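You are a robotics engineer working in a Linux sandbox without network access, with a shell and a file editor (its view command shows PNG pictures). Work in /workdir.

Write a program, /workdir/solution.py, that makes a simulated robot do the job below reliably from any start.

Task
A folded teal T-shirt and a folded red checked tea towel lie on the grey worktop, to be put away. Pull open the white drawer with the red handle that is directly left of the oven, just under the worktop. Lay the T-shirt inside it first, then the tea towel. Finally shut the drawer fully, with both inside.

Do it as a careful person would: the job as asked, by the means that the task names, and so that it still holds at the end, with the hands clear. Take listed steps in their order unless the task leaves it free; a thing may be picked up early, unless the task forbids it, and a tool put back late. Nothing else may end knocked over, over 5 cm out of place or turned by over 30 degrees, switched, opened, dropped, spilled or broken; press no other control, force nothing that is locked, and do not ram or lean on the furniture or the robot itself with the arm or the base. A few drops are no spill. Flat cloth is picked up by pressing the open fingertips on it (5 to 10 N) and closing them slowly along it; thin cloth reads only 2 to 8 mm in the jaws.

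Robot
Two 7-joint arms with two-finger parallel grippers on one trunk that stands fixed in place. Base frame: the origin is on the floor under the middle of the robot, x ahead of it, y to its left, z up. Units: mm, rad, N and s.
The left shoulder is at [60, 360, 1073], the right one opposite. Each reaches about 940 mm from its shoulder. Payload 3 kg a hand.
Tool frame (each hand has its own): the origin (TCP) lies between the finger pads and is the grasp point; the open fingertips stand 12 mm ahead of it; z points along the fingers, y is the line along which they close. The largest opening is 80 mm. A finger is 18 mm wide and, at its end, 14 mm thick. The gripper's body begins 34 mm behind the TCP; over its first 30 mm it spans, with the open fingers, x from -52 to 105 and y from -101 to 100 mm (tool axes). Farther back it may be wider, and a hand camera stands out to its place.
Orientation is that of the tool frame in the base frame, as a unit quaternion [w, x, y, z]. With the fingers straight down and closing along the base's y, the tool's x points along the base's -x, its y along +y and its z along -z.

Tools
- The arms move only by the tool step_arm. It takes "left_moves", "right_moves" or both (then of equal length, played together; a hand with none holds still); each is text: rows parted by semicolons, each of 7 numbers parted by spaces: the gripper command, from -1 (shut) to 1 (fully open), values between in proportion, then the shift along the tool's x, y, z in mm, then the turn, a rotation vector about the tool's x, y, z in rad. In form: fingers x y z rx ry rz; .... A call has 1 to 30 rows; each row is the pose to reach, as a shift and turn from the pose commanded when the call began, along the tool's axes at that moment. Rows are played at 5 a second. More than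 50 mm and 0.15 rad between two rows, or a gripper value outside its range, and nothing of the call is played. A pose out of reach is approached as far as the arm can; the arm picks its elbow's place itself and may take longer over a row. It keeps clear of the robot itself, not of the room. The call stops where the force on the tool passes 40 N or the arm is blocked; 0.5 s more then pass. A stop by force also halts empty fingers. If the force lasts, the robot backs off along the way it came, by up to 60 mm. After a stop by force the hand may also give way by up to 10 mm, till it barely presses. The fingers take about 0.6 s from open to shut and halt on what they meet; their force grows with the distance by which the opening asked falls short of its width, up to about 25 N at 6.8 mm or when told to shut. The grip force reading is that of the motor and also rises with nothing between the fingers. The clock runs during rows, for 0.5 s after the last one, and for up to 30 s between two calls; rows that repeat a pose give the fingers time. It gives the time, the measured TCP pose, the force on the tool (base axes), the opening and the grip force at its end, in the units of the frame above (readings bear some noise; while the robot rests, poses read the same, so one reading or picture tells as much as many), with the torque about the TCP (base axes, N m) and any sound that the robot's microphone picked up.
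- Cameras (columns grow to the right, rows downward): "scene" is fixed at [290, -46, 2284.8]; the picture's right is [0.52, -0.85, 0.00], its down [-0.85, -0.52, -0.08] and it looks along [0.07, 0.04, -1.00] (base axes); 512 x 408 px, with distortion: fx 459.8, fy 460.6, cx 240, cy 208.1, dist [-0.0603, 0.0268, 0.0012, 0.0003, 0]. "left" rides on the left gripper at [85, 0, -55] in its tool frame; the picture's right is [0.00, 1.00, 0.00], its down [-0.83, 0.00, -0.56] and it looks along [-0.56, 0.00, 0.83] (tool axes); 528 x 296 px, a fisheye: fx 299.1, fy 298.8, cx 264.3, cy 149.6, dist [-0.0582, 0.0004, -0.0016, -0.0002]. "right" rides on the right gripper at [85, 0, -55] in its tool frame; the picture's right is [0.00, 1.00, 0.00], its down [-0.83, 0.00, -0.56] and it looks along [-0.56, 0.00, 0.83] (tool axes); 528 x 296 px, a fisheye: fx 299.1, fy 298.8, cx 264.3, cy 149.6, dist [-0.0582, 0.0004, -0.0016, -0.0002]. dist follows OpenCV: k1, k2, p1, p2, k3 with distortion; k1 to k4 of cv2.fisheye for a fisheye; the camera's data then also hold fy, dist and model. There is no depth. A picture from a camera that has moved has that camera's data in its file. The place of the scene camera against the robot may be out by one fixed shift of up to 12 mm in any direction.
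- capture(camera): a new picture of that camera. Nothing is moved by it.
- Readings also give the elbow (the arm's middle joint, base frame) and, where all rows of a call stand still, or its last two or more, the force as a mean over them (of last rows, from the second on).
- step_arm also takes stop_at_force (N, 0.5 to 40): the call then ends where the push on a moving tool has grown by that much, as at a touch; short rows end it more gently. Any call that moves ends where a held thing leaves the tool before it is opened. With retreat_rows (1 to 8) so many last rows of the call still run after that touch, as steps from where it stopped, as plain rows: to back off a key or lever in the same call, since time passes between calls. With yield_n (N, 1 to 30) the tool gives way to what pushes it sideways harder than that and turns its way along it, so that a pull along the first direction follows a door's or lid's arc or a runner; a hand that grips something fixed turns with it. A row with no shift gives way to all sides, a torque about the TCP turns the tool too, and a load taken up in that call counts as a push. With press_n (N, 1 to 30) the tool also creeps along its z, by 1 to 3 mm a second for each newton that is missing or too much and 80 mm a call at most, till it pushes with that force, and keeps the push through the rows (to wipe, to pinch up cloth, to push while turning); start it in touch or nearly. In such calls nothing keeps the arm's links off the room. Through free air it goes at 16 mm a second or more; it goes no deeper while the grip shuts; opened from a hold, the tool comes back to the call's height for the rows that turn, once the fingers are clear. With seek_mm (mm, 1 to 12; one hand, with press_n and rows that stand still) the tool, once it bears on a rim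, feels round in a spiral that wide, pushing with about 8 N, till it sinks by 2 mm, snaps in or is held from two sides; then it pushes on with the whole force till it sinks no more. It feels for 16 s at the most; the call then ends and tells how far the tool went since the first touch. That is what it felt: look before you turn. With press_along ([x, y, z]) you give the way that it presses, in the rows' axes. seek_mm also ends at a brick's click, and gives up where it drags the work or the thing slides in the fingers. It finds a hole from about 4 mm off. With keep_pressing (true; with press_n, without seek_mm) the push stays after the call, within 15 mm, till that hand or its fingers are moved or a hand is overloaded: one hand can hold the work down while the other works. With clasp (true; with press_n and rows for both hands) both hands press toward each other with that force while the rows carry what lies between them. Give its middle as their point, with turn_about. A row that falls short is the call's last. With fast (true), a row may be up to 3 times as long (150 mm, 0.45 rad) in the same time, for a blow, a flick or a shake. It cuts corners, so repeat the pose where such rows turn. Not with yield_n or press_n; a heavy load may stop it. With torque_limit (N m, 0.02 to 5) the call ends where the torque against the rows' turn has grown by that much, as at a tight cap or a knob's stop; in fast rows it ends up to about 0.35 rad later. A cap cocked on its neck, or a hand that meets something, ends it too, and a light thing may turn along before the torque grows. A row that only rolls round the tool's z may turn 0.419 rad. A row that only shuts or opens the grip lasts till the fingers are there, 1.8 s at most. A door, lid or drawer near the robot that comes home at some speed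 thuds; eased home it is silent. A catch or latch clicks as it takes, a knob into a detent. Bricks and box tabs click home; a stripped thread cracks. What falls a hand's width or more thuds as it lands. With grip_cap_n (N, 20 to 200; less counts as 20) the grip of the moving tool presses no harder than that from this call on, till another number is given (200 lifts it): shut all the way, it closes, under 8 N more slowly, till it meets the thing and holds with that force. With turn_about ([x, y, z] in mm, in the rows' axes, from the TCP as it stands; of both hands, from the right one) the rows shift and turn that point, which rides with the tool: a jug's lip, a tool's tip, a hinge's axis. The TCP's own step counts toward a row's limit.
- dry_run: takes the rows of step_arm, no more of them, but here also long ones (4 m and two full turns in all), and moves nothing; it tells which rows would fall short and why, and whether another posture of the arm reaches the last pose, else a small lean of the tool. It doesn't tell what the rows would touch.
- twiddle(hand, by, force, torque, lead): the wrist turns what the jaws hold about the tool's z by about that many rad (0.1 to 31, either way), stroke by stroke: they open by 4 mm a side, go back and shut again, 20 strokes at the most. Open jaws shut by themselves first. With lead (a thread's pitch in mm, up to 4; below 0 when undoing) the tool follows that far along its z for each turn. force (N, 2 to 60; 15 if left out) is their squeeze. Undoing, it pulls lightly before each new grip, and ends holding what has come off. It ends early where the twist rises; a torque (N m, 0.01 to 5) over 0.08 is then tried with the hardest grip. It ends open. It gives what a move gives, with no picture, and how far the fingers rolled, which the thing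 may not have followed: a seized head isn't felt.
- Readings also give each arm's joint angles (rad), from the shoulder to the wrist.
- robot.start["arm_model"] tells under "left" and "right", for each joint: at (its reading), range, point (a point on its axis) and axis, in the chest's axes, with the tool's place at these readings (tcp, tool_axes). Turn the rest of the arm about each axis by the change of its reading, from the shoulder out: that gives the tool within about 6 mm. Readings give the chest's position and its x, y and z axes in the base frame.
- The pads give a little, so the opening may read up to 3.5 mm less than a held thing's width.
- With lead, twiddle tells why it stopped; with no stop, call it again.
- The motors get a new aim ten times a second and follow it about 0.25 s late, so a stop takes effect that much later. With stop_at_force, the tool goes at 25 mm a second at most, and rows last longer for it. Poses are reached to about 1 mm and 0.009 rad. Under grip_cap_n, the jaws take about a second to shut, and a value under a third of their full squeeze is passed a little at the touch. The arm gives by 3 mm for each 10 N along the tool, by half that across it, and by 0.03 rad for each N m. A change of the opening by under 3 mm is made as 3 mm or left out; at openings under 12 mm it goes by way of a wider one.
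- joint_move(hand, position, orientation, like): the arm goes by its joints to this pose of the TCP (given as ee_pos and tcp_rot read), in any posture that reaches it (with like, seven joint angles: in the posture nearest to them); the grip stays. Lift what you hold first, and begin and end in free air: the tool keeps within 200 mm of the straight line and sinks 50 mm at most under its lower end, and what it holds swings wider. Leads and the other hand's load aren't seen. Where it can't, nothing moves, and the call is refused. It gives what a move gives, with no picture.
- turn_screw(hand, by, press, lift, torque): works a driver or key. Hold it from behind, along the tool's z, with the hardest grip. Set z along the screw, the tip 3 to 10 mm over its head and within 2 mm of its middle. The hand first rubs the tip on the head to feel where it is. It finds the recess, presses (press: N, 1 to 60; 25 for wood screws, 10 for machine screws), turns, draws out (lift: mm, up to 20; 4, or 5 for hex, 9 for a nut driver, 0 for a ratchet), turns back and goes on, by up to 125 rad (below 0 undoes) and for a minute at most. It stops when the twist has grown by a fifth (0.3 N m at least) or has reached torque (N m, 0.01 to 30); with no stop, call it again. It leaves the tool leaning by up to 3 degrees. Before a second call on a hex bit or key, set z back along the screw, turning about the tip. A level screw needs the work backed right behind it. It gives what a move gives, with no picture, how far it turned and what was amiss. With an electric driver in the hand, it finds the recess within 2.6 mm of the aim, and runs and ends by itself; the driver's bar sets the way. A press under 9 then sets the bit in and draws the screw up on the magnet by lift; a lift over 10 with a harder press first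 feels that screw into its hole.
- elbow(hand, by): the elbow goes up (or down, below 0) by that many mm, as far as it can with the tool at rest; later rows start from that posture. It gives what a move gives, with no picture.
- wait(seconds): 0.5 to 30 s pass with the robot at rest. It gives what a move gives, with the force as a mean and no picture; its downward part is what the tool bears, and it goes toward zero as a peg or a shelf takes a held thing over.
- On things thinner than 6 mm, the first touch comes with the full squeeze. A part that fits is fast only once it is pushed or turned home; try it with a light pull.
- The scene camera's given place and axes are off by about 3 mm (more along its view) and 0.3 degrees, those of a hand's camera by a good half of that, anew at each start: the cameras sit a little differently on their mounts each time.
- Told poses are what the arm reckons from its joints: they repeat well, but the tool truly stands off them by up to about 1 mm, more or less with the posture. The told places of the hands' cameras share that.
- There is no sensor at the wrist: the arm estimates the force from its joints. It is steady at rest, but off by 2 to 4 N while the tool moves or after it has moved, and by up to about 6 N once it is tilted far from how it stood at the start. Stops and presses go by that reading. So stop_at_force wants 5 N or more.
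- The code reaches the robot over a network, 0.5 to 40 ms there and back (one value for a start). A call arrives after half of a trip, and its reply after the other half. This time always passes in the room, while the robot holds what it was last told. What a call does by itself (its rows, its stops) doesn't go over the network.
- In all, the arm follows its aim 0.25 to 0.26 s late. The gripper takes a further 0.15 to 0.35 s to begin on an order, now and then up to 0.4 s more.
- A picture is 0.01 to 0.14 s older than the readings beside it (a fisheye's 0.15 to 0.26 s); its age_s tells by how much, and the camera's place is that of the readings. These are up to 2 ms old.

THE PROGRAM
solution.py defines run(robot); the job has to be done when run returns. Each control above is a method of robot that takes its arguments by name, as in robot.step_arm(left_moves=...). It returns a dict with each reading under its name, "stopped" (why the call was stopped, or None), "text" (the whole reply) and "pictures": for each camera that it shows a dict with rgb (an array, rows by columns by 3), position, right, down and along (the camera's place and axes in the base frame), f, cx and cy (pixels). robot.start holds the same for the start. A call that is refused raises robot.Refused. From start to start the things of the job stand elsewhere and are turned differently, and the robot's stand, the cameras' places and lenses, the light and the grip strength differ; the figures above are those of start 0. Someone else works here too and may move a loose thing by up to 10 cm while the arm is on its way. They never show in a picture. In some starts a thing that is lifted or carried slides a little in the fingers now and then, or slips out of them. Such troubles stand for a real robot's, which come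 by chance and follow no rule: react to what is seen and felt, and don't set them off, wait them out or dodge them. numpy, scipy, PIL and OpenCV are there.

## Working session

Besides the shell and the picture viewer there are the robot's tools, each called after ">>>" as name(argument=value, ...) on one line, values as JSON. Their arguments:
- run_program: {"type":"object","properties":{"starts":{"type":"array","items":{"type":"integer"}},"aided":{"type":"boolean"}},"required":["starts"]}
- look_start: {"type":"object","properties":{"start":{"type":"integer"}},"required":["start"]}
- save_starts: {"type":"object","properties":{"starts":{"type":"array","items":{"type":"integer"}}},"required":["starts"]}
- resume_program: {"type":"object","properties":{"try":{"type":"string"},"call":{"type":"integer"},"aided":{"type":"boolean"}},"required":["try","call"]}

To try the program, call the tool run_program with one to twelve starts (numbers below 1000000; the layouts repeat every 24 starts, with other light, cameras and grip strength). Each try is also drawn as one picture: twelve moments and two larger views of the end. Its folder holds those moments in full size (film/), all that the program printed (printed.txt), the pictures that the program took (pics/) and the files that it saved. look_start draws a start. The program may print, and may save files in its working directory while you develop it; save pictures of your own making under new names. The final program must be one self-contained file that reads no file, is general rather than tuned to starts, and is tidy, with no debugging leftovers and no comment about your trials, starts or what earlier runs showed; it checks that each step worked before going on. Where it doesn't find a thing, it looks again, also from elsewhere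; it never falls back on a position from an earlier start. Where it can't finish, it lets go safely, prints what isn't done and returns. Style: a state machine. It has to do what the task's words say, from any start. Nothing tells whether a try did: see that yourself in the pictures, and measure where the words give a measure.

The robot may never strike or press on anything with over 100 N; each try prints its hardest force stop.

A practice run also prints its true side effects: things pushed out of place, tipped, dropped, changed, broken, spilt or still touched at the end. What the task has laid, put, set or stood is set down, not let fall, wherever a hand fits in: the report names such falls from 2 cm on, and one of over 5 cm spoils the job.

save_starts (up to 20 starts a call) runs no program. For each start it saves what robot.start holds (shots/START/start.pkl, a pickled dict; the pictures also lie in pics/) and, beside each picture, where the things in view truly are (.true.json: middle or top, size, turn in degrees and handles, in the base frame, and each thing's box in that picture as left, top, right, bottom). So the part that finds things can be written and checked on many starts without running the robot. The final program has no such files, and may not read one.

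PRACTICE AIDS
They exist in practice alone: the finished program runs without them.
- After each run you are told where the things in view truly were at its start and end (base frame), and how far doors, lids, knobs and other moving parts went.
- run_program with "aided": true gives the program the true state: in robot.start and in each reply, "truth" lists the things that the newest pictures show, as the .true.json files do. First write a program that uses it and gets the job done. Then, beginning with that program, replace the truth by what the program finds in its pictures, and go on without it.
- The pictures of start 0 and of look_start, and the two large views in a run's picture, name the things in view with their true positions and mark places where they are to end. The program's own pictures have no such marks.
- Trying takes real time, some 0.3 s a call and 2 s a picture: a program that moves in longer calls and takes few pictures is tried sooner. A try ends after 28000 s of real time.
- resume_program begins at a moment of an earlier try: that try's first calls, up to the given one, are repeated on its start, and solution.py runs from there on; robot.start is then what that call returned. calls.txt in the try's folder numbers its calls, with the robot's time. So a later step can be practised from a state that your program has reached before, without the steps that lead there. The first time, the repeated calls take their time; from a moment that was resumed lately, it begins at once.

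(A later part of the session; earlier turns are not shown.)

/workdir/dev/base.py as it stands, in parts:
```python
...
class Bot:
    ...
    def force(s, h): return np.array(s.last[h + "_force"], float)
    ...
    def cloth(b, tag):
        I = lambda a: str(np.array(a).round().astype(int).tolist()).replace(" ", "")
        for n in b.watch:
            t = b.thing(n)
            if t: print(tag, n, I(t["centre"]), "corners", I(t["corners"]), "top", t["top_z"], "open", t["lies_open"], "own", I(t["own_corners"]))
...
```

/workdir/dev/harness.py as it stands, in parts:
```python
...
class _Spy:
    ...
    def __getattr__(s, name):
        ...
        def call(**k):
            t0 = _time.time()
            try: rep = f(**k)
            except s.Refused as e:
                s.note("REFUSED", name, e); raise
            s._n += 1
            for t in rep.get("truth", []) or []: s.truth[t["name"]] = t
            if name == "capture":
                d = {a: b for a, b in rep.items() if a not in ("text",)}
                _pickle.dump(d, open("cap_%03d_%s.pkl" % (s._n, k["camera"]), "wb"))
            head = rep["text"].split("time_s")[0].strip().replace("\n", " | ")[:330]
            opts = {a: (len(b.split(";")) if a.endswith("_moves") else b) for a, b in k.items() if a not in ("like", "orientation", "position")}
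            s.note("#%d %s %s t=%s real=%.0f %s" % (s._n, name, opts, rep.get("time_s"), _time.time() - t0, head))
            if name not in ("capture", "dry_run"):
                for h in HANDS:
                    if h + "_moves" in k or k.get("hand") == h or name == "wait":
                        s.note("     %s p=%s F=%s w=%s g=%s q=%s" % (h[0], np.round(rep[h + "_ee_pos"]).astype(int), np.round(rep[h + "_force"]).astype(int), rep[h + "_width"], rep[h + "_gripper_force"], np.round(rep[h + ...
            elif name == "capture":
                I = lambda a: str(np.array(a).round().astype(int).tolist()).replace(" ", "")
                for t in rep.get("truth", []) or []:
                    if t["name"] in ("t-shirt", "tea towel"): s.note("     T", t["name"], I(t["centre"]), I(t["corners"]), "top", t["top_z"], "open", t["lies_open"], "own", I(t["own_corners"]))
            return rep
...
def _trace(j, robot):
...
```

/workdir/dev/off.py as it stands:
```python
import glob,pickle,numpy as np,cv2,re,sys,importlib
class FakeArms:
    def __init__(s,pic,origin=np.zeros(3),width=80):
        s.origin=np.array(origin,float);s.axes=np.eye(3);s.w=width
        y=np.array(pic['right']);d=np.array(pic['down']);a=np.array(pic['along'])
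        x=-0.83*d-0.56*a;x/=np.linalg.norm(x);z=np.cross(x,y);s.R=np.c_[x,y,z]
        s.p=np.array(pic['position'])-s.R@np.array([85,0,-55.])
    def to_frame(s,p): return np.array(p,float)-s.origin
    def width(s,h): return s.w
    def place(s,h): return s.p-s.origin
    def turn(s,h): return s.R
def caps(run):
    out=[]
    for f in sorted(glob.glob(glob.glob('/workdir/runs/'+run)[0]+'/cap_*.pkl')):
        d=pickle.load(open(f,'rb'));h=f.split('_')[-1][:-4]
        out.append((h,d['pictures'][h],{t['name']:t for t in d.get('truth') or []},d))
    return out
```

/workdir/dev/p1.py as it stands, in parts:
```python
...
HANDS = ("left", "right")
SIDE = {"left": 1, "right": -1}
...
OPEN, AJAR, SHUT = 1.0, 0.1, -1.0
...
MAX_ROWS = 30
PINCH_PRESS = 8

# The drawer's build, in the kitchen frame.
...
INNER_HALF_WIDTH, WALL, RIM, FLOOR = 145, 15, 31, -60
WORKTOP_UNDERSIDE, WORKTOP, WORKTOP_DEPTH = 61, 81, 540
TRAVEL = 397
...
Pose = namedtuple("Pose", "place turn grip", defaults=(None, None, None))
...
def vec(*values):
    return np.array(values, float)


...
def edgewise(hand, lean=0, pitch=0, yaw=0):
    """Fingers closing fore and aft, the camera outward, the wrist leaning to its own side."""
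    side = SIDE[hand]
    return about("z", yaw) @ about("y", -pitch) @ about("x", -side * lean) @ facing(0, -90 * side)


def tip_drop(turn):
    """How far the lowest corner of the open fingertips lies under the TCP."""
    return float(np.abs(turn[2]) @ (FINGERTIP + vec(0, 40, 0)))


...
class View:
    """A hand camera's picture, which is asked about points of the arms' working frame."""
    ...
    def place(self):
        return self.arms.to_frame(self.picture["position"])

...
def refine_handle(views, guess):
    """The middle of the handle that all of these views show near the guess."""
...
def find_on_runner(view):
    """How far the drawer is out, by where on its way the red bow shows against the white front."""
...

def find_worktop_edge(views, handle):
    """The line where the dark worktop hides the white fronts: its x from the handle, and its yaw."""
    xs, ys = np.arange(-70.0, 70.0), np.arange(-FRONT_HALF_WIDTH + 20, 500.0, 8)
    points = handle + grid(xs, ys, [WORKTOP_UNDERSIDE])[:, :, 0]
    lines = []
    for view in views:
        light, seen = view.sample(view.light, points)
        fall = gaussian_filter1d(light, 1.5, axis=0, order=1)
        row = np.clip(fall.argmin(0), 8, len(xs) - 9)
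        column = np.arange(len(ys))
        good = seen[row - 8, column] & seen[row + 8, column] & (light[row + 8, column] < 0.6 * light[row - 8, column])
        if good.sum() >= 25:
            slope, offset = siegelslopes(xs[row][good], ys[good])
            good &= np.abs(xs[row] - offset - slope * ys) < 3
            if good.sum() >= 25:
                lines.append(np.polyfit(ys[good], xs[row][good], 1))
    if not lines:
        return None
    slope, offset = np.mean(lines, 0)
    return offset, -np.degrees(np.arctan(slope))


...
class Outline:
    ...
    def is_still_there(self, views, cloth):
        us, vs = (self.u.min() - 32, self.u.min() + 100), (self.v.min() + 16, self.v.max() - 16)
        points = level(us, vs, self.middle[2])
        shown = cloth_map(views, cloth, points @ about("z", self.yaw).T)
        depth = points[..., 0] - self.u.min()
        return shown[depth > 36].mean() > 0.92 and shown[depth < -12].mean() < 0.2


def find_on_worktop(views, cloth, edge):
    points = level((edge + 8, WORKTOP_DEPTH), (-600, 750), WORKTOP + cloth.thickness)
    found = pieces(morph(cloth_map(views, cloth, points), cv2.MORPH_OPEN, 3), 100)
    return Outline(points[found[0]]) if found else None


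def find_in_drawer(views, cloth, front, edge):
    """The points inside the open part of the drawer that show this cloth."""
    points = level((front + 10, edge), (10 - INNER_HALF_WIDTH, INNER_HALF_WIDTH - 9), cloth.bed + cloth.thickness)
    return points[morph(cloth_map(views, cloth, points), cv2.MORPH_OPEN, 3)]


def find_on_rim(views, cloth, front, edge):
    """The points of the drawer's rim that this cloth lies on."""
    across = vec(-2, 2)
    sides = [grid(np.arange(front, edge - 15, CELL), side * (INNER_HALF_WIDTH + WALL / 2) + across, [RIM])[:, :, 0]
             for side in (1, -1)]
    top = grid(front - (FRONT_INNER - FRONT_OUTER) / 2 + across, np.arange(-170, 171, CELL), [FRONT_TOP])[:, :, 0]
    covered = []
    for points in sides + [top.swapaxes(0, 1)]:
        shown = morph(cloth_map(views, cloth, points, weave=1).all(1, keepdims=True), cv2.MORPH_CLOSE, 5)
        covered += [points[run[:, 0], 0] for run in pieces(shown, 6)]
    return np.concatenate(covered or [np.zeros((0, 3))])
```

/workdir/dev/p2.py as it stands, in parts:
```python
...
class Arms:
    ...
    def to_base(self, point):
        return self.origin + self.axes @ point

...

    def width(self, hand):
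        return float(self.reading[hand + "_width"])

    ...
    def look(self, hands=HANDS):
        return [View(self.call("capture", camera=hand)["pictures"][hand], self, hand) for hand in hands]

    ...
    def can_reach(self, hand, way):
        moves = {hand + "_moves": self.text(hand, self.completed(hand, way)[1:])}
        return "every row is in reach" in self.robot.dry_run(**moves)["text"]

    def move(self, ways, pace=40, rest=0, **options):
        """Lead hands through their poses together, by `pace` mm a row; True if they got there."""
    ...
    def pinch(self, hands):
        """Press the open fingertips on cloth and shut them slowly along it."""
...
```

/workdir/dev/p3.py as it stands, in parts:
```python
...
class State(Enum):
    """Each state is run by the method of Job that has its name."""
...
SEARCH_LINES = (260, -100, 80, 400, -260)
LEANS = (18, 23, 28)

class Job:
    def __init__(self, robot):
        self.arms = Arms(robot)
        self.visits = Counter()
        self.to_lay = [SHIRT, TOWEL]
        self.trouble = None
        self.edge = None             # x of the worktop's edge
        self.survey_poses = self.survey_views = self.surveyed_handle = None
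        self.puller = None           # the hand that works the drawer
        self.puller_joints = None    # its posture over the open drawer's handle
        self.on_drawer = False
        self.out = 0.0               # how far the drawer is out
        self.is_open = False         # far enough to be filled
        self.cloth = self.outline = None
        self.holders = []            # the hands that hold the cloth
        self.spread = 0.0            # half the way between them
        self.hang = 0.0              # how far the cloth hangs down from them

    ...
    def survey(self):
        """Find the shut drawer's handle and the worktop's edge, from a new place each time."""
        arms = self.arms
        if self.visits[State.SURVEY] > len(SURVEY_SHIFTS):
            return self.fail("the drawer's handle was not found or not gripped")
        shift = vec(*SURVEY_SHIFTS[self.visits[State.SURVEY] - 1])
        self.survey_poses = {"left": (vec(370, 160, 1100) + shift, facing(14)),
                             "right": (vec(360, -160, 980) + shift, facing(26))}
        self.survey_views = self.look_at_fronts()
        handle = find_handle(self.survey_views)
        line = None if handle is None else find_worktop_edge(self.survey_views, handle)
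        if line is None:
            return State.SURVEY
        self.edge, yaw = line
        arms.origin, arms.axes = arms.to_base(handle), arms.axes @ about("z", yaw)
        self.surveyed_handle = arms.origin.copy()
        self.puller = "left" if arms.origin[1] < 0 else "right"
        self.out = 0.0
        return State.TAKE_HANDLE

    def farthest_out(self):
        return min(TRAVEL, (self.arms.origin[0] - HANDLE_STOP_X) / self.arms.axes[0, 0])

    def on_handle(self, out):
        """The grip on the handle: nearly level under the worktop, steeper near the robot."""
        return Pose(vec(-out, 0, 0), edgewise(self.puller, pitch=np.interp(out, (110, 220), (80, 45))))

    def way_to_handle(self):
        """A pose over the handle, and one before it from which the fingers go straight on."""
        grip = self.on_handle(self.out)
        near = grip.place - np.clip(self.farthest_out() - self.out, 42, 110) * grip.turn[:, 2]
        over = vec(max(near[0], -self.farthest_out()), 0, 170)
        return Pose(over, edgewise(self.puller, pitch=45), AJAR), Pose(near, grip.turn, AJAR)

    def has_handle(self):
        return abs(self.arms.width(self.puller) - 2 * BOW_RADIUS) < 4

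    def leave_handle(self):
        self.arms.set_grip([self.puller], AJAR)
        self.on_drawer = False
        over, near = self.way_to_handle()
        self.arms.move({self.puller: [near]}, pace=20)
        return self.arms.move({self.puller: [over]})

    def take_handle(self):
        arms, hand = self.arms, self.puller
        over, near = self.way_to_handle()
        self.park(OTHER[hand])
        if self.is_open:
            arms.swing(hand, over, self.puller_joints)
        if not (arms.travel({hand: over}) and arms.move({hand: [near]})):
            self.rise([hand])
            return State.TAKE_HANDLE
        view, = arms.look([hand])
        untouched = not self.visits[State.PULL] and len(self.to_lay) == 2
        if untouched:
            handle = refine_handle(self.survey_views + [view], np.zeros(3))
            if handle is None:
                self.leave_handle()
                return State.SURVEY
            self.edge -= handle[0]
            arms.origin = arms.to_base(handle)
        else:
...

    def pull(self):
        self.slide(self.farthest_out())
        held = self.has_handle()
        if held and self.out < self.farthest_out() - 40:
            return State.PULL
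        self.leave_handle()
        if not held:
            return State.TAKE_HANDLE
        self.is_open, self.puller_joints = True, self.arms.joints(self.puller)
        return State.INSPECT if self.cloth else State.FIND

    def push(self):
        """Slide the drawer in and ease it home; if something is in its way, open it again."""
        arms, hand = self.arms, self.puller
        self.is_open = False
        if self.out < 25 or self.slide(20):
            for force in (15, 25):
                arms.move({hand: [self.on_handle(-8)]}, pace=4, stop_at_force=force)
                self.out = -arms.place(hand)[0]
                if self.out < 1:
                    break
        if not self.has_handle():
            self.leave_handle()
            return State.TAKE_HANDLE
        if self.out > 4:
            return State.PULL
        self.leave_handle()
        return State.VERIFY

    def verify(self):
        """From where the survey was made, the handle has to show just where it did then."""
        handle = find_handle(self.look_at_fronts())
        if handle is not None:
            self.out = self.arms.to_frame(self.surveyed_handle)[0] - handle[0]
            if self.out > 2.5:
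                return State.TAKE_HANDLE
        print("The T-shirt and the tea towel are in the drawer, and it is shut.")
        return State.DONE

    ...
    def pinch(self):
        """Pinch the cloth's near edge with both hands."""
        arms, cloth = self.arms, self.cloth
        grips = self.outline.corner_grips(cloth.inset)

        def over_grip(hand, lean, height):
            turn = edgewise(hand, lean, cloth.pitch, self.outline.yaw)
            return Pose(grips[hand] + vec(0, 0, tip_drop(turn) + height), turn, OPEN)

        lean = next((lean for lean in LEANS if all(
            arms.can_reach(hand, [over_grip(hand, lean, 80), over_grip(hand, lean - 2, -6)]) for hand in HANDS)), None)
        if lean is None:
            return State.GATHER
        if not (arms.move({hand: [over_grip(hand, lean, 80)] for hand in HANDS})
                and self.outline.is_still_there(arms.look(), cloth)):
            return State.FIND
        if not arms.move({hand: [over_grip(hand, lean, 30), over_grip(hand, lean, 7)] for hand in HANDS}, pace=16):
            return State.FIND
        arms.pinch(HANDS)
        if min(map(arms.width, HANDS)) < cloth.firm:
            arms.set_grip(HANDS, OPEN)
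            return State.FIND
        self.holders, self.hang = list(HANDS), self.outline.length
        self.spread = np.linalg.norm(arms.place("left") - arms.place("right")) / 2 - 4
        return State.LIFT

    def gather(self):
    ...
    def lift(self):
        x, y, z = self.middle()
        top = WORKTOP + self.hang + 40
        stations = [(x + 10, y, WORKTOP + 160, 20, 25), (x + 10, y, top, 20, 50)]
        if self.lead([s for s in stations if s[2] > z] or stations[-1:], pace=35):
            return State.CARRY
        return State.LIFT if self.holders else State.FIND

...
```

```bash
cd /workdir/dev; python3 - <<'E'
s=open('p1.py').read()
s=s.replace("WORKTOP_UNDERSIDE, WORKTOP, WORKTOP_DEPTH = 61, 81, 540","WORKTOP_UNDERSIDE, WORKTOP, EDGE, WORKTOP_DEPTH = 61, 81, -4, 540")
s=s.replace('''def find_worktop_edge(views, handle):
    """The line where the dark worktop hides the white fronts: its x from the handle, and its yaw."""''','''def find_worktop_yaw(views, handle):
    """The direction of the line where the dark worktop hides the white fronts."""''')
s=s.replace("    lines = []\n","    slopes = []\n").replace("lines.append(np.polyfit(ys[good], xs[row][good], 1))","slopes.append(np.polyfit(ys[good], xs[row][good], 1)[0])")
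s=s.replace('''    if not lines:
        return None
    slope, offset = np.mean(lines, 0)
    return offset, -np.degrees(np.arctan(slope))''','''    return -np.degrees(np.arctan(np.mean(slopes))) if slopes else None''')
s=s.replace("def find_on_worktop(views, cloth, edge):","def find_on_worktop(views, cloth):").replace("(edge + 8, WORKTOP_DEPTH)","(EDGE + 12, WORKTOP_DEPTH)")
s=s.replace("cloth, front, edge):","cloth, front):").replace("(front + 10, edge)","(front + 10, EDGE)").replace("front, edge - 15","front, EDGE - 15")
s=s.replace("PINCH_PRESS = 8","PINCH_PRESS = 8\nBITE = 6                                 # how far behind the TCP the handle is gripped")
open('p1.py','w').write(s)

s=open('p2.py').read()
s=s.replace('''    def width(self, hand):''','''    def force(self, hand):
        return np.asarray(self.reading[hand + "_force"], float) @ self.axes

    def width(self, hand):''')
open('p2.py','w').write(s)

s=open('p3.py').read()
s=s.replace("LEANS = (18, 23, 28)","LEANS = ((18, 20), (24, 0))  # of the pinching hands, each with the reach it has to leave spare")
s=s.replace("        self.edge = None             # x of the worktop's edge\n","")
s=s.replace("        self.is_open = False         # far enough to be filled\n","        self.was_gripped = False\n        self.is_open = False         # far enough to be filled\n")
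s=s.replace('''        line = None if handle is None else find_worktop_edge(self.survey_views, handle)
        if line is None:
            return State.SURVEY
        self.edge, yaw = line
''','''        yaw = None if handle is None else find_worktop_yaw(self.survey_views, handle)
        if yaw is None:
            return State.SURVEY
''')
s=s.replace('''        return Pose(vec(-out, 0, 0), edgewise(self.puller, pitch=np.interp(out, (110, 220), (80, 45))))
''','''        turn = edgewise(self.puller, pitch=np.interp(out, (110, 220), (80, 45)))
        return Pose(vec(-out, 0, 0) + BITE * turn[:, 2], turn)

    def held_handle(self):
        return self.arms.place(self.puller) - BITE * self.arms.turn(self.puller)[:, 2]
''')
s=s.replace("np.clip(self.farthest_out() - self.out, 42, 110)","np.clip(self.farthest_out() - self.out, 48, 115)")
a=s.index("        untouched = not self.visits");b=s.index("    def pull(self):")
s=s[:a]+'''        if self.was_gripped:
            out = find_on_runner(view)
            if out is not None and abs(out - self.out) > 8:
                self.out = out
        else:
            handle = refine_handle(self.survey_views + [view], np.zeros(3))
            if handle is None:
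                self.leave_handle()
                return State.SURVEY
            arms.origin = arms.to_base(handle)
        arrived = arms.move({hand: [self.on_handle(self.out)]}, pace=15)
        if arrived:
            self.on_drawer = True
            arms.move({hand: [Pose(grip=SHUT)]}, rest=3, yield_n=8)
        if not (arrived and self.has_handle()):
            self.leave_handle()
            return State.TAKE_HANDLE if self.was_gripped else State.SURVEY
        if not self.was_gripped:
            arms.origin = arms.to_base(self.held_handle())
            self.was_gripped = True
        return State.PULL if self.to_lay else State.PUSH

    def slide(self, goal, pace=20, **options):
        """Move the gripped drawer along its runners, giving way across them; True if it got there."""
        arms, hand = self.arms, self.puller
        stops = [out for out in (110, 165, 220, 310) if min(self.out, goal) + 5 < out < max(self.out, goal) - 5]
        for stop in sorted(stops, reverse=bool(goal < self.out)) + [goal]:
            if np.linalg.norm(arms.force(hand)[1:]) > 11:
                arms.move({hand: [Pose()]}, rest=3, yield_n=7)
            pose = self.on_handle(stop)
            aside = self.held_handle() * vec(0, 1, 1)
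            arrived = arms.move({hand: [Pose(pose.place + aside, pose.turn)]}, pace, **options)
            self.out = -self.held_handle()[0]
            if not (arrived and self.has_handle()):
                return False
        return True

'''+s[b:]
s=s.replace('''        self.slide(self.farthest_out())
        held''','''        if self.slide(min(self.out + 20, self.farthest_out()), pace=5):
            self.slide(self.farthest_out())
        held''')
s=s.replace('''                arms.move({hand: [self.on_handle(-8)]}, pace=4, stop_at_force=force)
                self.out = -arms.place(hand)[0]
                if self.out < 1:''','''                self.slide(-14, pace=4, stop_at_force=force)
                if self.out < 1.5:''')
s=s.replace('''        arms, hand = self.arms, self.puller
        self.is_open = False
''','''        self.is_open = False
''')
s=s.replace("if self.out > 2.5:","if self.out > 6:")
s=s.replace("self.edge","EDGE").replace(", self.cloth, EDGE)",", self.cloth)").replace("self.front, EDGE)","self.front)")
s=s.replace("arms, edge, touch = self.arms, EDGE, self.cloth.bed + self.hang","arms, touch = self.arms, self.cloth.bed + self.hang").replace("(edge - ","(EDGE - ")
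a=s.index("        def over_grip(");b=s.index("        arms.pinch(HANDS)")
s=s[:a]+'''        def over_grip(hand, lean, height):
            """So high over the pinch; higher up, the hand is drawn back a little to spare its reach."""
            drawn = max(0, height - 30) / 50
            turn = edgewise(hand, lean, cloth.pitch + 12 * drawn, self.outline.yaw)
            drop = tip_drop(edgewise(hand, lean, cloth.pitch))
            return Pose(grips[hand] + vec(-10 * drawn, 0, drop + height), turn, OPEN)

        def in_reach(hand, lean, spare):
            pose = over_grip(hand, lean, 20)
            farther = pose.place + spare * vec(0.75, -0.65 * SIDE[hand], 0)
            return arms.can_reach(hand, [over_grip(hand, lean, 80), Pose(farther, pose.turn)])

        self.lean = next((lean for lean, spare in LEANS if all(in_reach(hand, lean, spare) for hand in HANDS)), None)
        if self.lean is None:
            return State.GATHER
        if not (arms.move({hand: [over_grip(hand, self.lean, 80)] for hand in HANDS})
                and self.outline.is_still_there(arms.look(), cloth)
                and arms.move({hand: [over_grip(hand, self.lean, 30), over_grip(hand, self.lean, 7)]
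                               for hand in HANDS}, pace=16)):
            return State.FIND
'''+s[b:]
s=s.replace("[(x + 10, y, WORKTOP + 160, 20, 25), (x + 10, y, top, 20, 50)]","[(x, y, WORKTOP + 160, self.lean, 28), (x, y - np.clip(y, -60, 60), top, 20, 52)]")
s=s.replace("        self.spread = 0.0 ","        self.lean = 0.0\n        self.spread = 0.0 ")
open('p3.py','w').write(s)
s=open('harness.py').read()
s=s.replace('''head = rep["text"].split("time_s")[0].strip().replace("\\n", " | ")[:330]''','''head = (rep["text"].split("time_s")[0].strip().replace("\\n", " | ")[:200] + (" STOP " + str(rep["stopped"])[:150] if rep.get("stopped") else "") + "".join(" ~" + l[:120] for l in rep["text"].split("\\n") if name not in ("capture", "dry_run") and l.strip() and not l.startswith(("left_", "right_", "time_s", "chest", "truth"))))''')
open('harness.py','w').write(s)
E
cat > e8.py <<'E'
def run(robot):
    robot = _Spy(robot); j = Job(robot)
    _trace(j, robot)
    j.run()
E
cat > t_run.py <<'E'
from off import *
exec(open('p1.py').read())
for s in (0,3,19,1,6,2,4,10):
    c=caps('009_start%d'%s);T0=None;r=[]
    for h,p,T,d in c:
        if 'cooker side drawer' in T:
            hp=np.array(T['cooker side drawer']['handles'][0])
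            if T0 is None: T0=hp
            if abs(p['along'][2])<0.7 and abs(p['along'][1])>0.4 and p['position'][2]<950:
                r.append((round(T0[0]-hp[0]),find_on_runner(View(p,FakeArms(p,T0,44),h))))
    print(s,r)
E
python3 t_run.py; cat p1.py p2.py p3.py harness.py e8.py > ../solution.py; python3 -c "import ast;ast.parse(open('/workdir/solution.py').read())"; grep -n "edge" p3.py | grep -v edgewise
```

```text
81:        """Find the shut drawer's handle and the worktop's edge, from a new place each time."""
239:        """Pinch the cloth's near edge with both hands."""Traceback (most recent call last):
  File "/workdir/dev/t_run.py", line 7, in <module>
    hp=np.array(T['cooker side drawer']['handles'][0])
                ~~~~~~~~~~~~~~~~~~~~~~~^^^^^^^^^^^
KeyError: 'handles'
```

```bash
cd /workdir/dev; cat > t_run.py <<'E'
from off import *
exec(open('p1.py').read())
for s in (0,3,19,1,6,2,4,10):
    c=caps('009_start%d'%s);T0=None;r=[]
    for h,p,T,d in c:
        if 'cooker side drawer' in T:
            t=T['cooker side drawer'];hp=np.array(t.get('centre',t.get('middle')))+[-235,0,31]
            if T0 is None: T0=hp
            if p['position'][2]<950:
                r.append((round(T0[0]-hp[0]),find_on_runner(View(p,FakeArms(p,T0,44),h))))
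    print(s,r)
E
python3 t_run.py
```

```text
Traceback (most recent call last):
  File "/workdir/dev/t_run.py", line 7, in <module>
    t=T['cooker side drawer'];hp=np.array(t.get('centre',t.get('middle')))+[-235,0,31]
                                 ~~~~~~~~~~~~~~~~~~~~~~~~~~~~~~~~~~~~~~~~~^~~~~~~~~~~~
TypeError: unsupported operand type(s) for +: 'NoneType' and 'int'
```

>>> run_program(starts=[13,1,18,19], aided=true)

```text
start 13: the program ran to its end; ended at 95 s after 87 calls; force stops 0; side effects: none; picture: runs/010_start13/film.png
truly, at the start (base frame, mm): cooker side drawer middle [858.0, 20.0, 778.0], slid to 0.0 (shut 0.0, open 405.0); t-shirt middle [838.0, 282.0, 903.0], its own corners (two of the hem, then the upper outer ends) [[1024.0, 237.0, 898.0], [1026.0, 326.0, 898.0], [874.0, 216.0, 903.0], [885.0, 346.0, 899.0]], the middle of its top edge [993.0, 281.0, 896.0], 28% lying open; tea towel middle [850.0, -79.0, 893.0], its own corners [[683.0, 35.0, 891.0], [685.0, 31.0, 893.0], [692.0, 32.0, 894.0], [696.0, 32.0, 896.0]], 27% lying open; oven mode dial middle [644.0, -290.0, 807.0], turned to -0.0 degrees (shut 0.0, open 270.0); hob power key middle [744.0, -430.0, 896.0], slid to -0.0 (shut 0.0, open 2.0); hob minus key middle [744.0, -470.0, 896.0], slid to -0.0 (shut 0.0, open 2.0); hob plus key middle [744.0, -510.0, 896.0], slid to -0.0 (shut 0.0, open 2.0); hob one zone key middle [744.0, -570.0, 896.0], slid to -0.0 (shut 0.0, open 2.0); moka pot top middle [898.0, -439.0, 1034.0], turned -105.0 degrees; moka pot middle [905.0, -415.0, 940.0], turned -105.0 degrees; moka pot lid middle [904.0, -416.0, 1087.0], turned to -0.0 degrees (shut 0.0, open 105.0); hob two zone key middle [744.0, -610.0, 896.0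], slid to -0.0 (shut 0.0, open 2.0); oven temperature dial middle [643.0, -630.0, 807.0], turned to -0.0 degrees (shut 0.0, open 260.0); hob three zone key middle [744.0, -650.0, 896.0], slid to -0.0 (shut 0.0, open 2.0); hob four zone key middle [744.0, -690.0, 896.0], slid to -0.0 (shut 0.0, open 2.0)
truly, at the end (base frame, mm): cooker side drawer middle [459.0, 20.0, 778.0], slid to 399.0 (shut 0.0, open 405.0); t-shirt middle [398.0, 21.0, 773.0], its own corners (two of the hem, then the upper outer ends) [[592.0, -67.0, 751.0], [561.0, 76.0, 766.0], [476.0, 31.0, 754.0], [489.0, -15.0, 754.0]], the middle of its top edge [542.0, 25.0, 755.0], 23% lying open; cooker side drawer top [521.0, 20.0, 749.0], turned -90.0 degrees; tea towel middle [850.0, -79.0, 893.0], its own corners [[683.0, 35.0, 891.0], [685.0, 31.0, 893.0], [692.0, 32.0, 894.0], [696.0, 32.0, 896.0]], 27% lying open; hob power key middle [744.0, -430.0, 896.0], slid to -0.0 (shut 0.0, open 2.0); moka pot lid middle [904.0, -416.0, 1087.0], turned to -0.0 degrees (shut 0.0, open 105.0); hob minus key middle [744.0, -470.0, 896.0], slid to -0.0 (shut 0.0, open 2.0); moka pot top middle [898.0, -439.0, 1034.0], turned -105.0 degrees; hob plus key middle [744.0, -510.0, 896.0], slid to -0.0 (shut 0.0, open 2.0); moka pot middle [905.0, -415.0, 940.0], turned -105.0 degrees; hob one zone key middle [744.0, -570.0, 896.0], slid to -0.0 (shut 0.0, open 2.0)
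truly, parts that move: cooker side drawer slides from 0 (shut) to 405 (open) mm: 0 at the start, 0 to 399 on the way, 399 at the end; oven mode dial turns from 0 (shut) to 270 (open) degrees: -0 at the start, -0 to -0 on the way, -0 at the end; hob power key slides from 0 (shut) to 2 (open) mm: -0 at the start, -0 to -0 on the way, -0 at the end; hob minus key slides from 0 (shut) to 2 (open) mm: -0 at the start, -0 to -0 on the way, -0 at the end; hob plus key slides from 0 (shut) to 2 (open) mm: -0 at the start, -0 to -0 on the way, -0 at the end; hob one zone key slides from 0 (shut) to 2 (open) mm: -0 at the start, -0 to -0 on the way, -0 at the end; moka pot lid turns from 0 (shut) to 105 (open) degrees: -0 at the start, -0 to -0 on the way, -0 at the end; hob two zone key slides from 0 (shut) to 2 (open) mm: -0 at the start, -0 to -0 on the way, -0 at the end
T-shirt inside 3965 rim [0, 0] top None
Not done: gather
survey take_handle pull find pinch lift carry lay inspect find pinch find pinch find pinch find gather give_up t=94.8

start 1: the program ran to its end; ended at 88 s after 84 calls; force stops 0; side effects: none; picture: runs/010_start1/film.png
truly, at the start (base frame, mm): cooker side drawer middle [808.0, 70.0, 778.0], slid to 0.0 (shut 0.0, open 405.0); t-shirt middle [788.0, 332.0, 903.0], its own corners (two of the hem, then the upper outer ends) [[974.0, 287.0, 898.0], [976.0, 376.0, 898.0], [824.0, 266.0, 903.0], [835.0, 396.0, 899.0]], the middle of its top edge [943.0, 331.0, 896.0], 28% lying open; tea towel middle [800.0, -29.0, 893.0], its own corners [[633.0, 86.0, 891.0], [635.0, 81.0, 893.0], [642.0, 82.0, 894.0], [646.0, 82.0, 896.0]], 27% lying open; oven mode dial middle [594.0, -240.0, 807.0], turned to -0.0 degrees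 (shut 0.0, open 270.0); hob power key middle [694.0, -380.0, 896.0], slid to -0.0 (shut 0.0, open 2.0); hob minus key middle [694.0, -420.0, 896.0], slid to -0.0 (shut 0.0, open 2.0); hob plus key middle [694.0, -460.0, 896.0], slid to -0.0 (shut 0.0, open 2.0); moka pot top middle [848.0, -389.0, 1034.0], turned -105.0 degrees; moka pot middle [855.0, -365.0, 940.0], turned -105.0 degrees; hob one zone key middle [694.0, -520.0, 896.0], slid to -0.0 (shut 0.0, open 2.0)
truly, at the end (base frame, mm): cooker side drawer middle [409.0, 70.0, 778.0], slid to 398.8 (shut 0.0, open 405.0); t-shirt middle [350.0, 67.0, 773.0], its own corners (two of the hem, then the upper outer ends) [[538.0, -1.0, 771.0], [518.0, 133.0, 756.0], [419.0, 99.0, 754.0], [434.0, 53.0, 754.0]], the middle of its top edge [489.0, 82.0, 755.0], 24% lying open; cooker side drawer top [472.0, 70.0, 749.0], turned -90.0 degrees; tea towel middle [800.0, -29.0, 893.0], its own corners [[633.0, 86.0, 891.0], [635.0, 81.0, 893.0], [642.0, 82.0, 894.0], [646.0, 82.0, 896.0]], 27% lying open; hob power key middle [694.0, -380.0, 896.0], slid to -0.0 (shut 0.0, open 2.0); moka pot lid middle [854.0, -366.0, 1087.0], turned to -0.0 degrees (shut 0.0, open 105.0); hob minus key middle [694.0, -420.0, 896.0], slid to -0.0 (shut 0.0, open 2.0); moka pot top middle [848.0, -389.0, 1034.0], turned -105.0 degrees; hob plus key middle [694.0, -460.0, 896.0], slid to -0.0 (shut 0.0, open 2.0); moka pot middle [855.0, -365.0, 940.0], turned -105.0 degrees
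truly, parts that move: cooker side drawer slides from 0 (shut) to 405 (open) mm: 0 at the start, 0 to 398.8 on the way, 398.8 at the end; oven mode dial turns from 0 (shut) to 270 (open) degrees: -0 at the start, -0 to -0 on the way, -0 at the end; hob power key slides from 0 (shut) to 2 (open) mm: -0 at the start, -0 to -0 on the way, -0 at the end; hob minus key slides from 0 (shut) to 2 (open) mm: -0 at the start, -0 to -0 on the way, -0 at the end; hob plus key slides from 0 (shut) to 2 (open) mm: -0 at the start, -0 to -0 on the way, -0 at the end; hob one zone key slides from 0 (shut) to 2 (open) mm: -0 at the start, -0 to -0 on the way, -0 at the end; cooker side door turns from 0 (shut) to 92 (open) degrees: 0 at the start, 0 to 0 on the way, 0 at the end; dishwasher start button slides from 0 (shut) to 2 (open) mm: -0 at the start, -0 to -0 on the way, -0 at the end
T-shirt inside 4121 rim [0, 0] top None
Not done: gather
survey take_handle pull find pinch lift carry lay inspect find pinch find pinch find pinch find gather give_up t=88.1

start 18: the program ran to its end; ended at 90 s after 82 calls; force stops 0; side effects: none; picture: runs/010_start18/film.png
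truly, at the start (base frame, mm): cooker side drawer middle [758.0, -80.0, 778.0], slid to 0.0 (shut 0.0, open 405.0); t-shirt middle [738.0, 182.0, 903.0], its own corners (two of the hem, then the upper outer ends) [[924.0, 137.0, 898.0], [926.0, 226.0, 898.0], [774.0, 116.0, 903.0], [785.0, 246.0, 899.0]], the middle of its top edge [893.0, 181.0, 896.0], 28% lying open; tea towel middle [750.0, -179.0, 893.0], its own corners [[583.0, -64.0, 891.0], [585.0, -69.0, 893.0], [592.0, -68.0, 894.0], [596.0, -68.0, 896.0]], 27% lying open; oven mode dial middle [543.0, -390.0, 807.0], turned to 0.0 degrees (shut 0.0, open 270.0); hob power key middle [644.0, -530.0, 896.0], slid to -0.0 (shut 0.0, open 2.0); hob minus key middle [644.0, -570.0, 896.0], slid to -0.0 (shut 0.0, open 2.0); hob plus key middle [644.0, -610.0, 896.0], slid to -0.0 (shut 0.0, open 2.0)
truly, at the end (base frame, mm): cooker side drawer middle [393.0, -80.0, 778.0], slid to 365.3 (shut 0.0, open 405.0); t-shirt middle [329.0, -70.0, 779.0], its own corners (two of the hem, then the upper outer ends) [[486.0, -144.0, 757.0], [453.0, -27.0, 755.0], [406.0, -9.0, 759.0], [413.0, -128.0, 755.0]], the middle of its top edge [477.0, -49.0, 757.0], 22% lying open; cooker side drawer top [455.0, -80.0, 749.0], turned -90.0 degrees; tea towel middle [750.0, -179.0, 893.0], its own corners [[583.0, -64.0, 891.0], [585.0, -69.0, 893.0], [592.0, -68.0, 894.0], [596.0, -68.0, 896.0]], 27% lying open; oven mode dial middle [543.0, -390.0, 807.0], turned to 0.0 degrees (shut 0.0, open 270.0); hob power key middle [644.0, -530.0, 896.0], slid to -0.0 (shut 0.0, open 2.0); hob minus key middle [644.0, -570.0, 896.0], slid to -0.0 (shut 0.0, open 2.0); moka pot lid middle [804.0, -608.0, 1087.0], turned to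 -0.0 degrees (shut 0.0, open 105.0); moka pot top middle [798.0, -631.0, 1034.0], turned -105.0 degrees; moka pot middle [805.0, -607.0, 940.0], turned -105.0 degrees
truly, parts that move: cooker side drawer slides from 0 (shut) to 405 (open) mm: 0 at the start, 0 to 365.3 on the way, 365.3 at the end; oven mode dial turns from 0 (shut) to 270 (open) degrees: 0 at the start, 0 to 0 on the way, 0 at the end; hob power key slides from 0 (shut) to 2 (open) mm: -0 at the start, -0 to -0 on the way, -0 at the end; hob minus key slides from 0 (shut) to 2 (open) mm: -0 at the start, -0 to -0 on the way, -0 at the end; hob plus key slides from 0 (shut) to 2 (open) mm: -0 at the start, -0 to -0 on the way, -0 at the end; hob one zone key slides from 0 (shut) to 2 (open) mm: -0 at the start, -0 to -0 on the way, -0 at the end; moka pot lid turns from 0 (shut) to 105 (open) degrees: -0 at the start, -0 to -0 on the way, -0 at the end; hob two zone key slides from 0 (shut) to 2 (open) mm: -0 at the start, -0 to -0 on the way, -0 at the end
T-shirt inside 3795 rim [0, 0] top None
Not done: gather
survey take_handle pull find pinch lift carry lay inspect find pinch find pinch find pinch find gather give_up t=89.7

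start 19: the program ran to its end; ended at 105 s after 91 calls; force stops 0; side effects: none; picture: runs/010_start19/film.png
truly, at the start (base frame, mm): cooker side drawer middle [758.0, -130.0, 778.0], slid to 0.0 (shut 0.0, open 405.0); t-shirt middle [738.0, 132.0, 903.0], its own corners (two of the hem, then the upper outer ends) [[924.0, 87.0, 898.0], [926.0, 176.0, 898.0], [774.0, 66.0, 903.0], [785.0, 197.0, 899.0]], the middle of its top edge [893.0, 131.0, 896.0], 28% lying open; tea towel middle [750.0, -228.0, 893.0], its own corners [[583.0, -114.0, 891.0], [585.0, -119.0, 893.0], [592.0, -118.0, 894.0], [596.0, -118.0, 896.0]], 27% lying open; hob power key middle [644.0, -580.0, 896.0], slid to -0.0 (shut 0.0, open 2.0); oven mode dial middle [544.0, -440.0, 807.0], turned to 0.0 degrees (shut 0.0, open 270.0); hob minus key middle [644.0, -620.0, 896.0], slid to -0.0 (shut 0.0, open 2.0); hob plus key middle [644.0, -660.0, 896.0], slid to -0.0 (shut 0.0, open 2.0); moka pot top middle [799.0, -589.0, 1034.0], turned -105.0 degrees; moka pot lid middle [804.0, -565.0, 1087.0], turned to -0.0 degrees (shut 0.0, open 105.0); hob one zone key middle [644.0, -720.0, 896.0], slid to -0.0 (shut 0.0, open 2.0); moka pot middle [805.0, -565.0, 940.0], turned -105.0 degrees; hob two zone key middle [644.0, -760.0, 896.0], slid to -0.0 (shut 0.0, open 2.0); hob three zone key middle [644.0, -800.0, 896.0], slid to -0.0 (shut 0.0, open 2.0); oven temperature dial middle [544.0, -780.0, 807.0], turned to 0.0 degrees (shut 0.0, open 260.0); hob four zone key middle [644.0, -840.0, 896.0], slid to -0.0 (shut 0.0, open 2.0)
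truly, at the end (base frame, mm): cooker side drawer middle [394.0, -130.0, 778.0], slid to 364.3 (shut 0.0, open 405.0); t-shirt middle [334.0, -128.0, 774.0], its own corners (two of the hem, then the upper outer ends) [[497.0, -192.0, 780.0], [496.0, -76.0, 755.0], [407.0, -113.0, 754.0], [431.0, -153.0, 754.0]], the middle of its top edge [459.0, -135.0, 769.0], 23% lying open; cooker side drawer top [456.0, -130.0, 749.0], turned -90.0 degrees; tea towel middle [750.0, -228.0, 893.0], its own corners [[583.0, -114.0, 891.0], [585.0, -119.0, 893.0], [592.0, -118.0, 894.0], [596.0, -118.0, 896.0]], 27% lying open; hob power key middle [644.0, -580.0, 896.0], slid to -0.0 (shut 0.0, open 2.0); moka pot lid middle [804.0, -565.0, 1087.0], turned to -0.0 degrees (shut 0.0, open 105.0); moka pot top middle [799.0, -589.0, 1034.0], turned -105.0 degrees; hob minus key middle [644.0, -620.0, 896.0], slid to -0.0 (shut 0.0, open 2.0); moka pot middle [805.0, -565.0, 940.0], turned -105.0 degrees; hob plus key middle [644.0, -660.0, 896.0], slid to -0.0 (shut 0.0, open 2.0)
truly, parts that move: cooker side drawer slides from 0 (shut) to 405 (open) mm: 0 at the start, 0 to 364.5 on the way, 364.3 at the end; hob power key slides from 0 (shut) to 2 (open) mm: -0 at the start, -0 to -0 on the way, -0 at the end; oven mode dial turns from 0 (shut) to 270 (open) degrees: 0 at the start, 0 to 0 on the way, 0 at the end; hob minus key slides from 0 (shut) to 2 (open) mm: -0 at the start, -0 to -0 on the way, -0 at the end; hob plus key slides from 0 (shut) to 2 (open) mm: -0 at the start, -0 to -0 on the way, -0 at the end; moka pot lid turns from 0 (shut) to 105 (open) degrees: -0 at the start, -0 to -0 on the way, -0 at the end; hob one zone key slides from 0 (shut) to 2 (open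) mm: -0 at the start, -0 to -0 on the way, -0 at the end; hob two zone key slides from 0 (shut) to 2 (open) mm: -0 at the start, -0 to -0 on the way, -0 at the end
T-shirt inside 3757 rim [0, 0] top None
Not done: gather
survey take_handle pull take_handle pull find pinch lift carry lay inspect find pinch find pinch find pinch find gather give_up t=105.0
```

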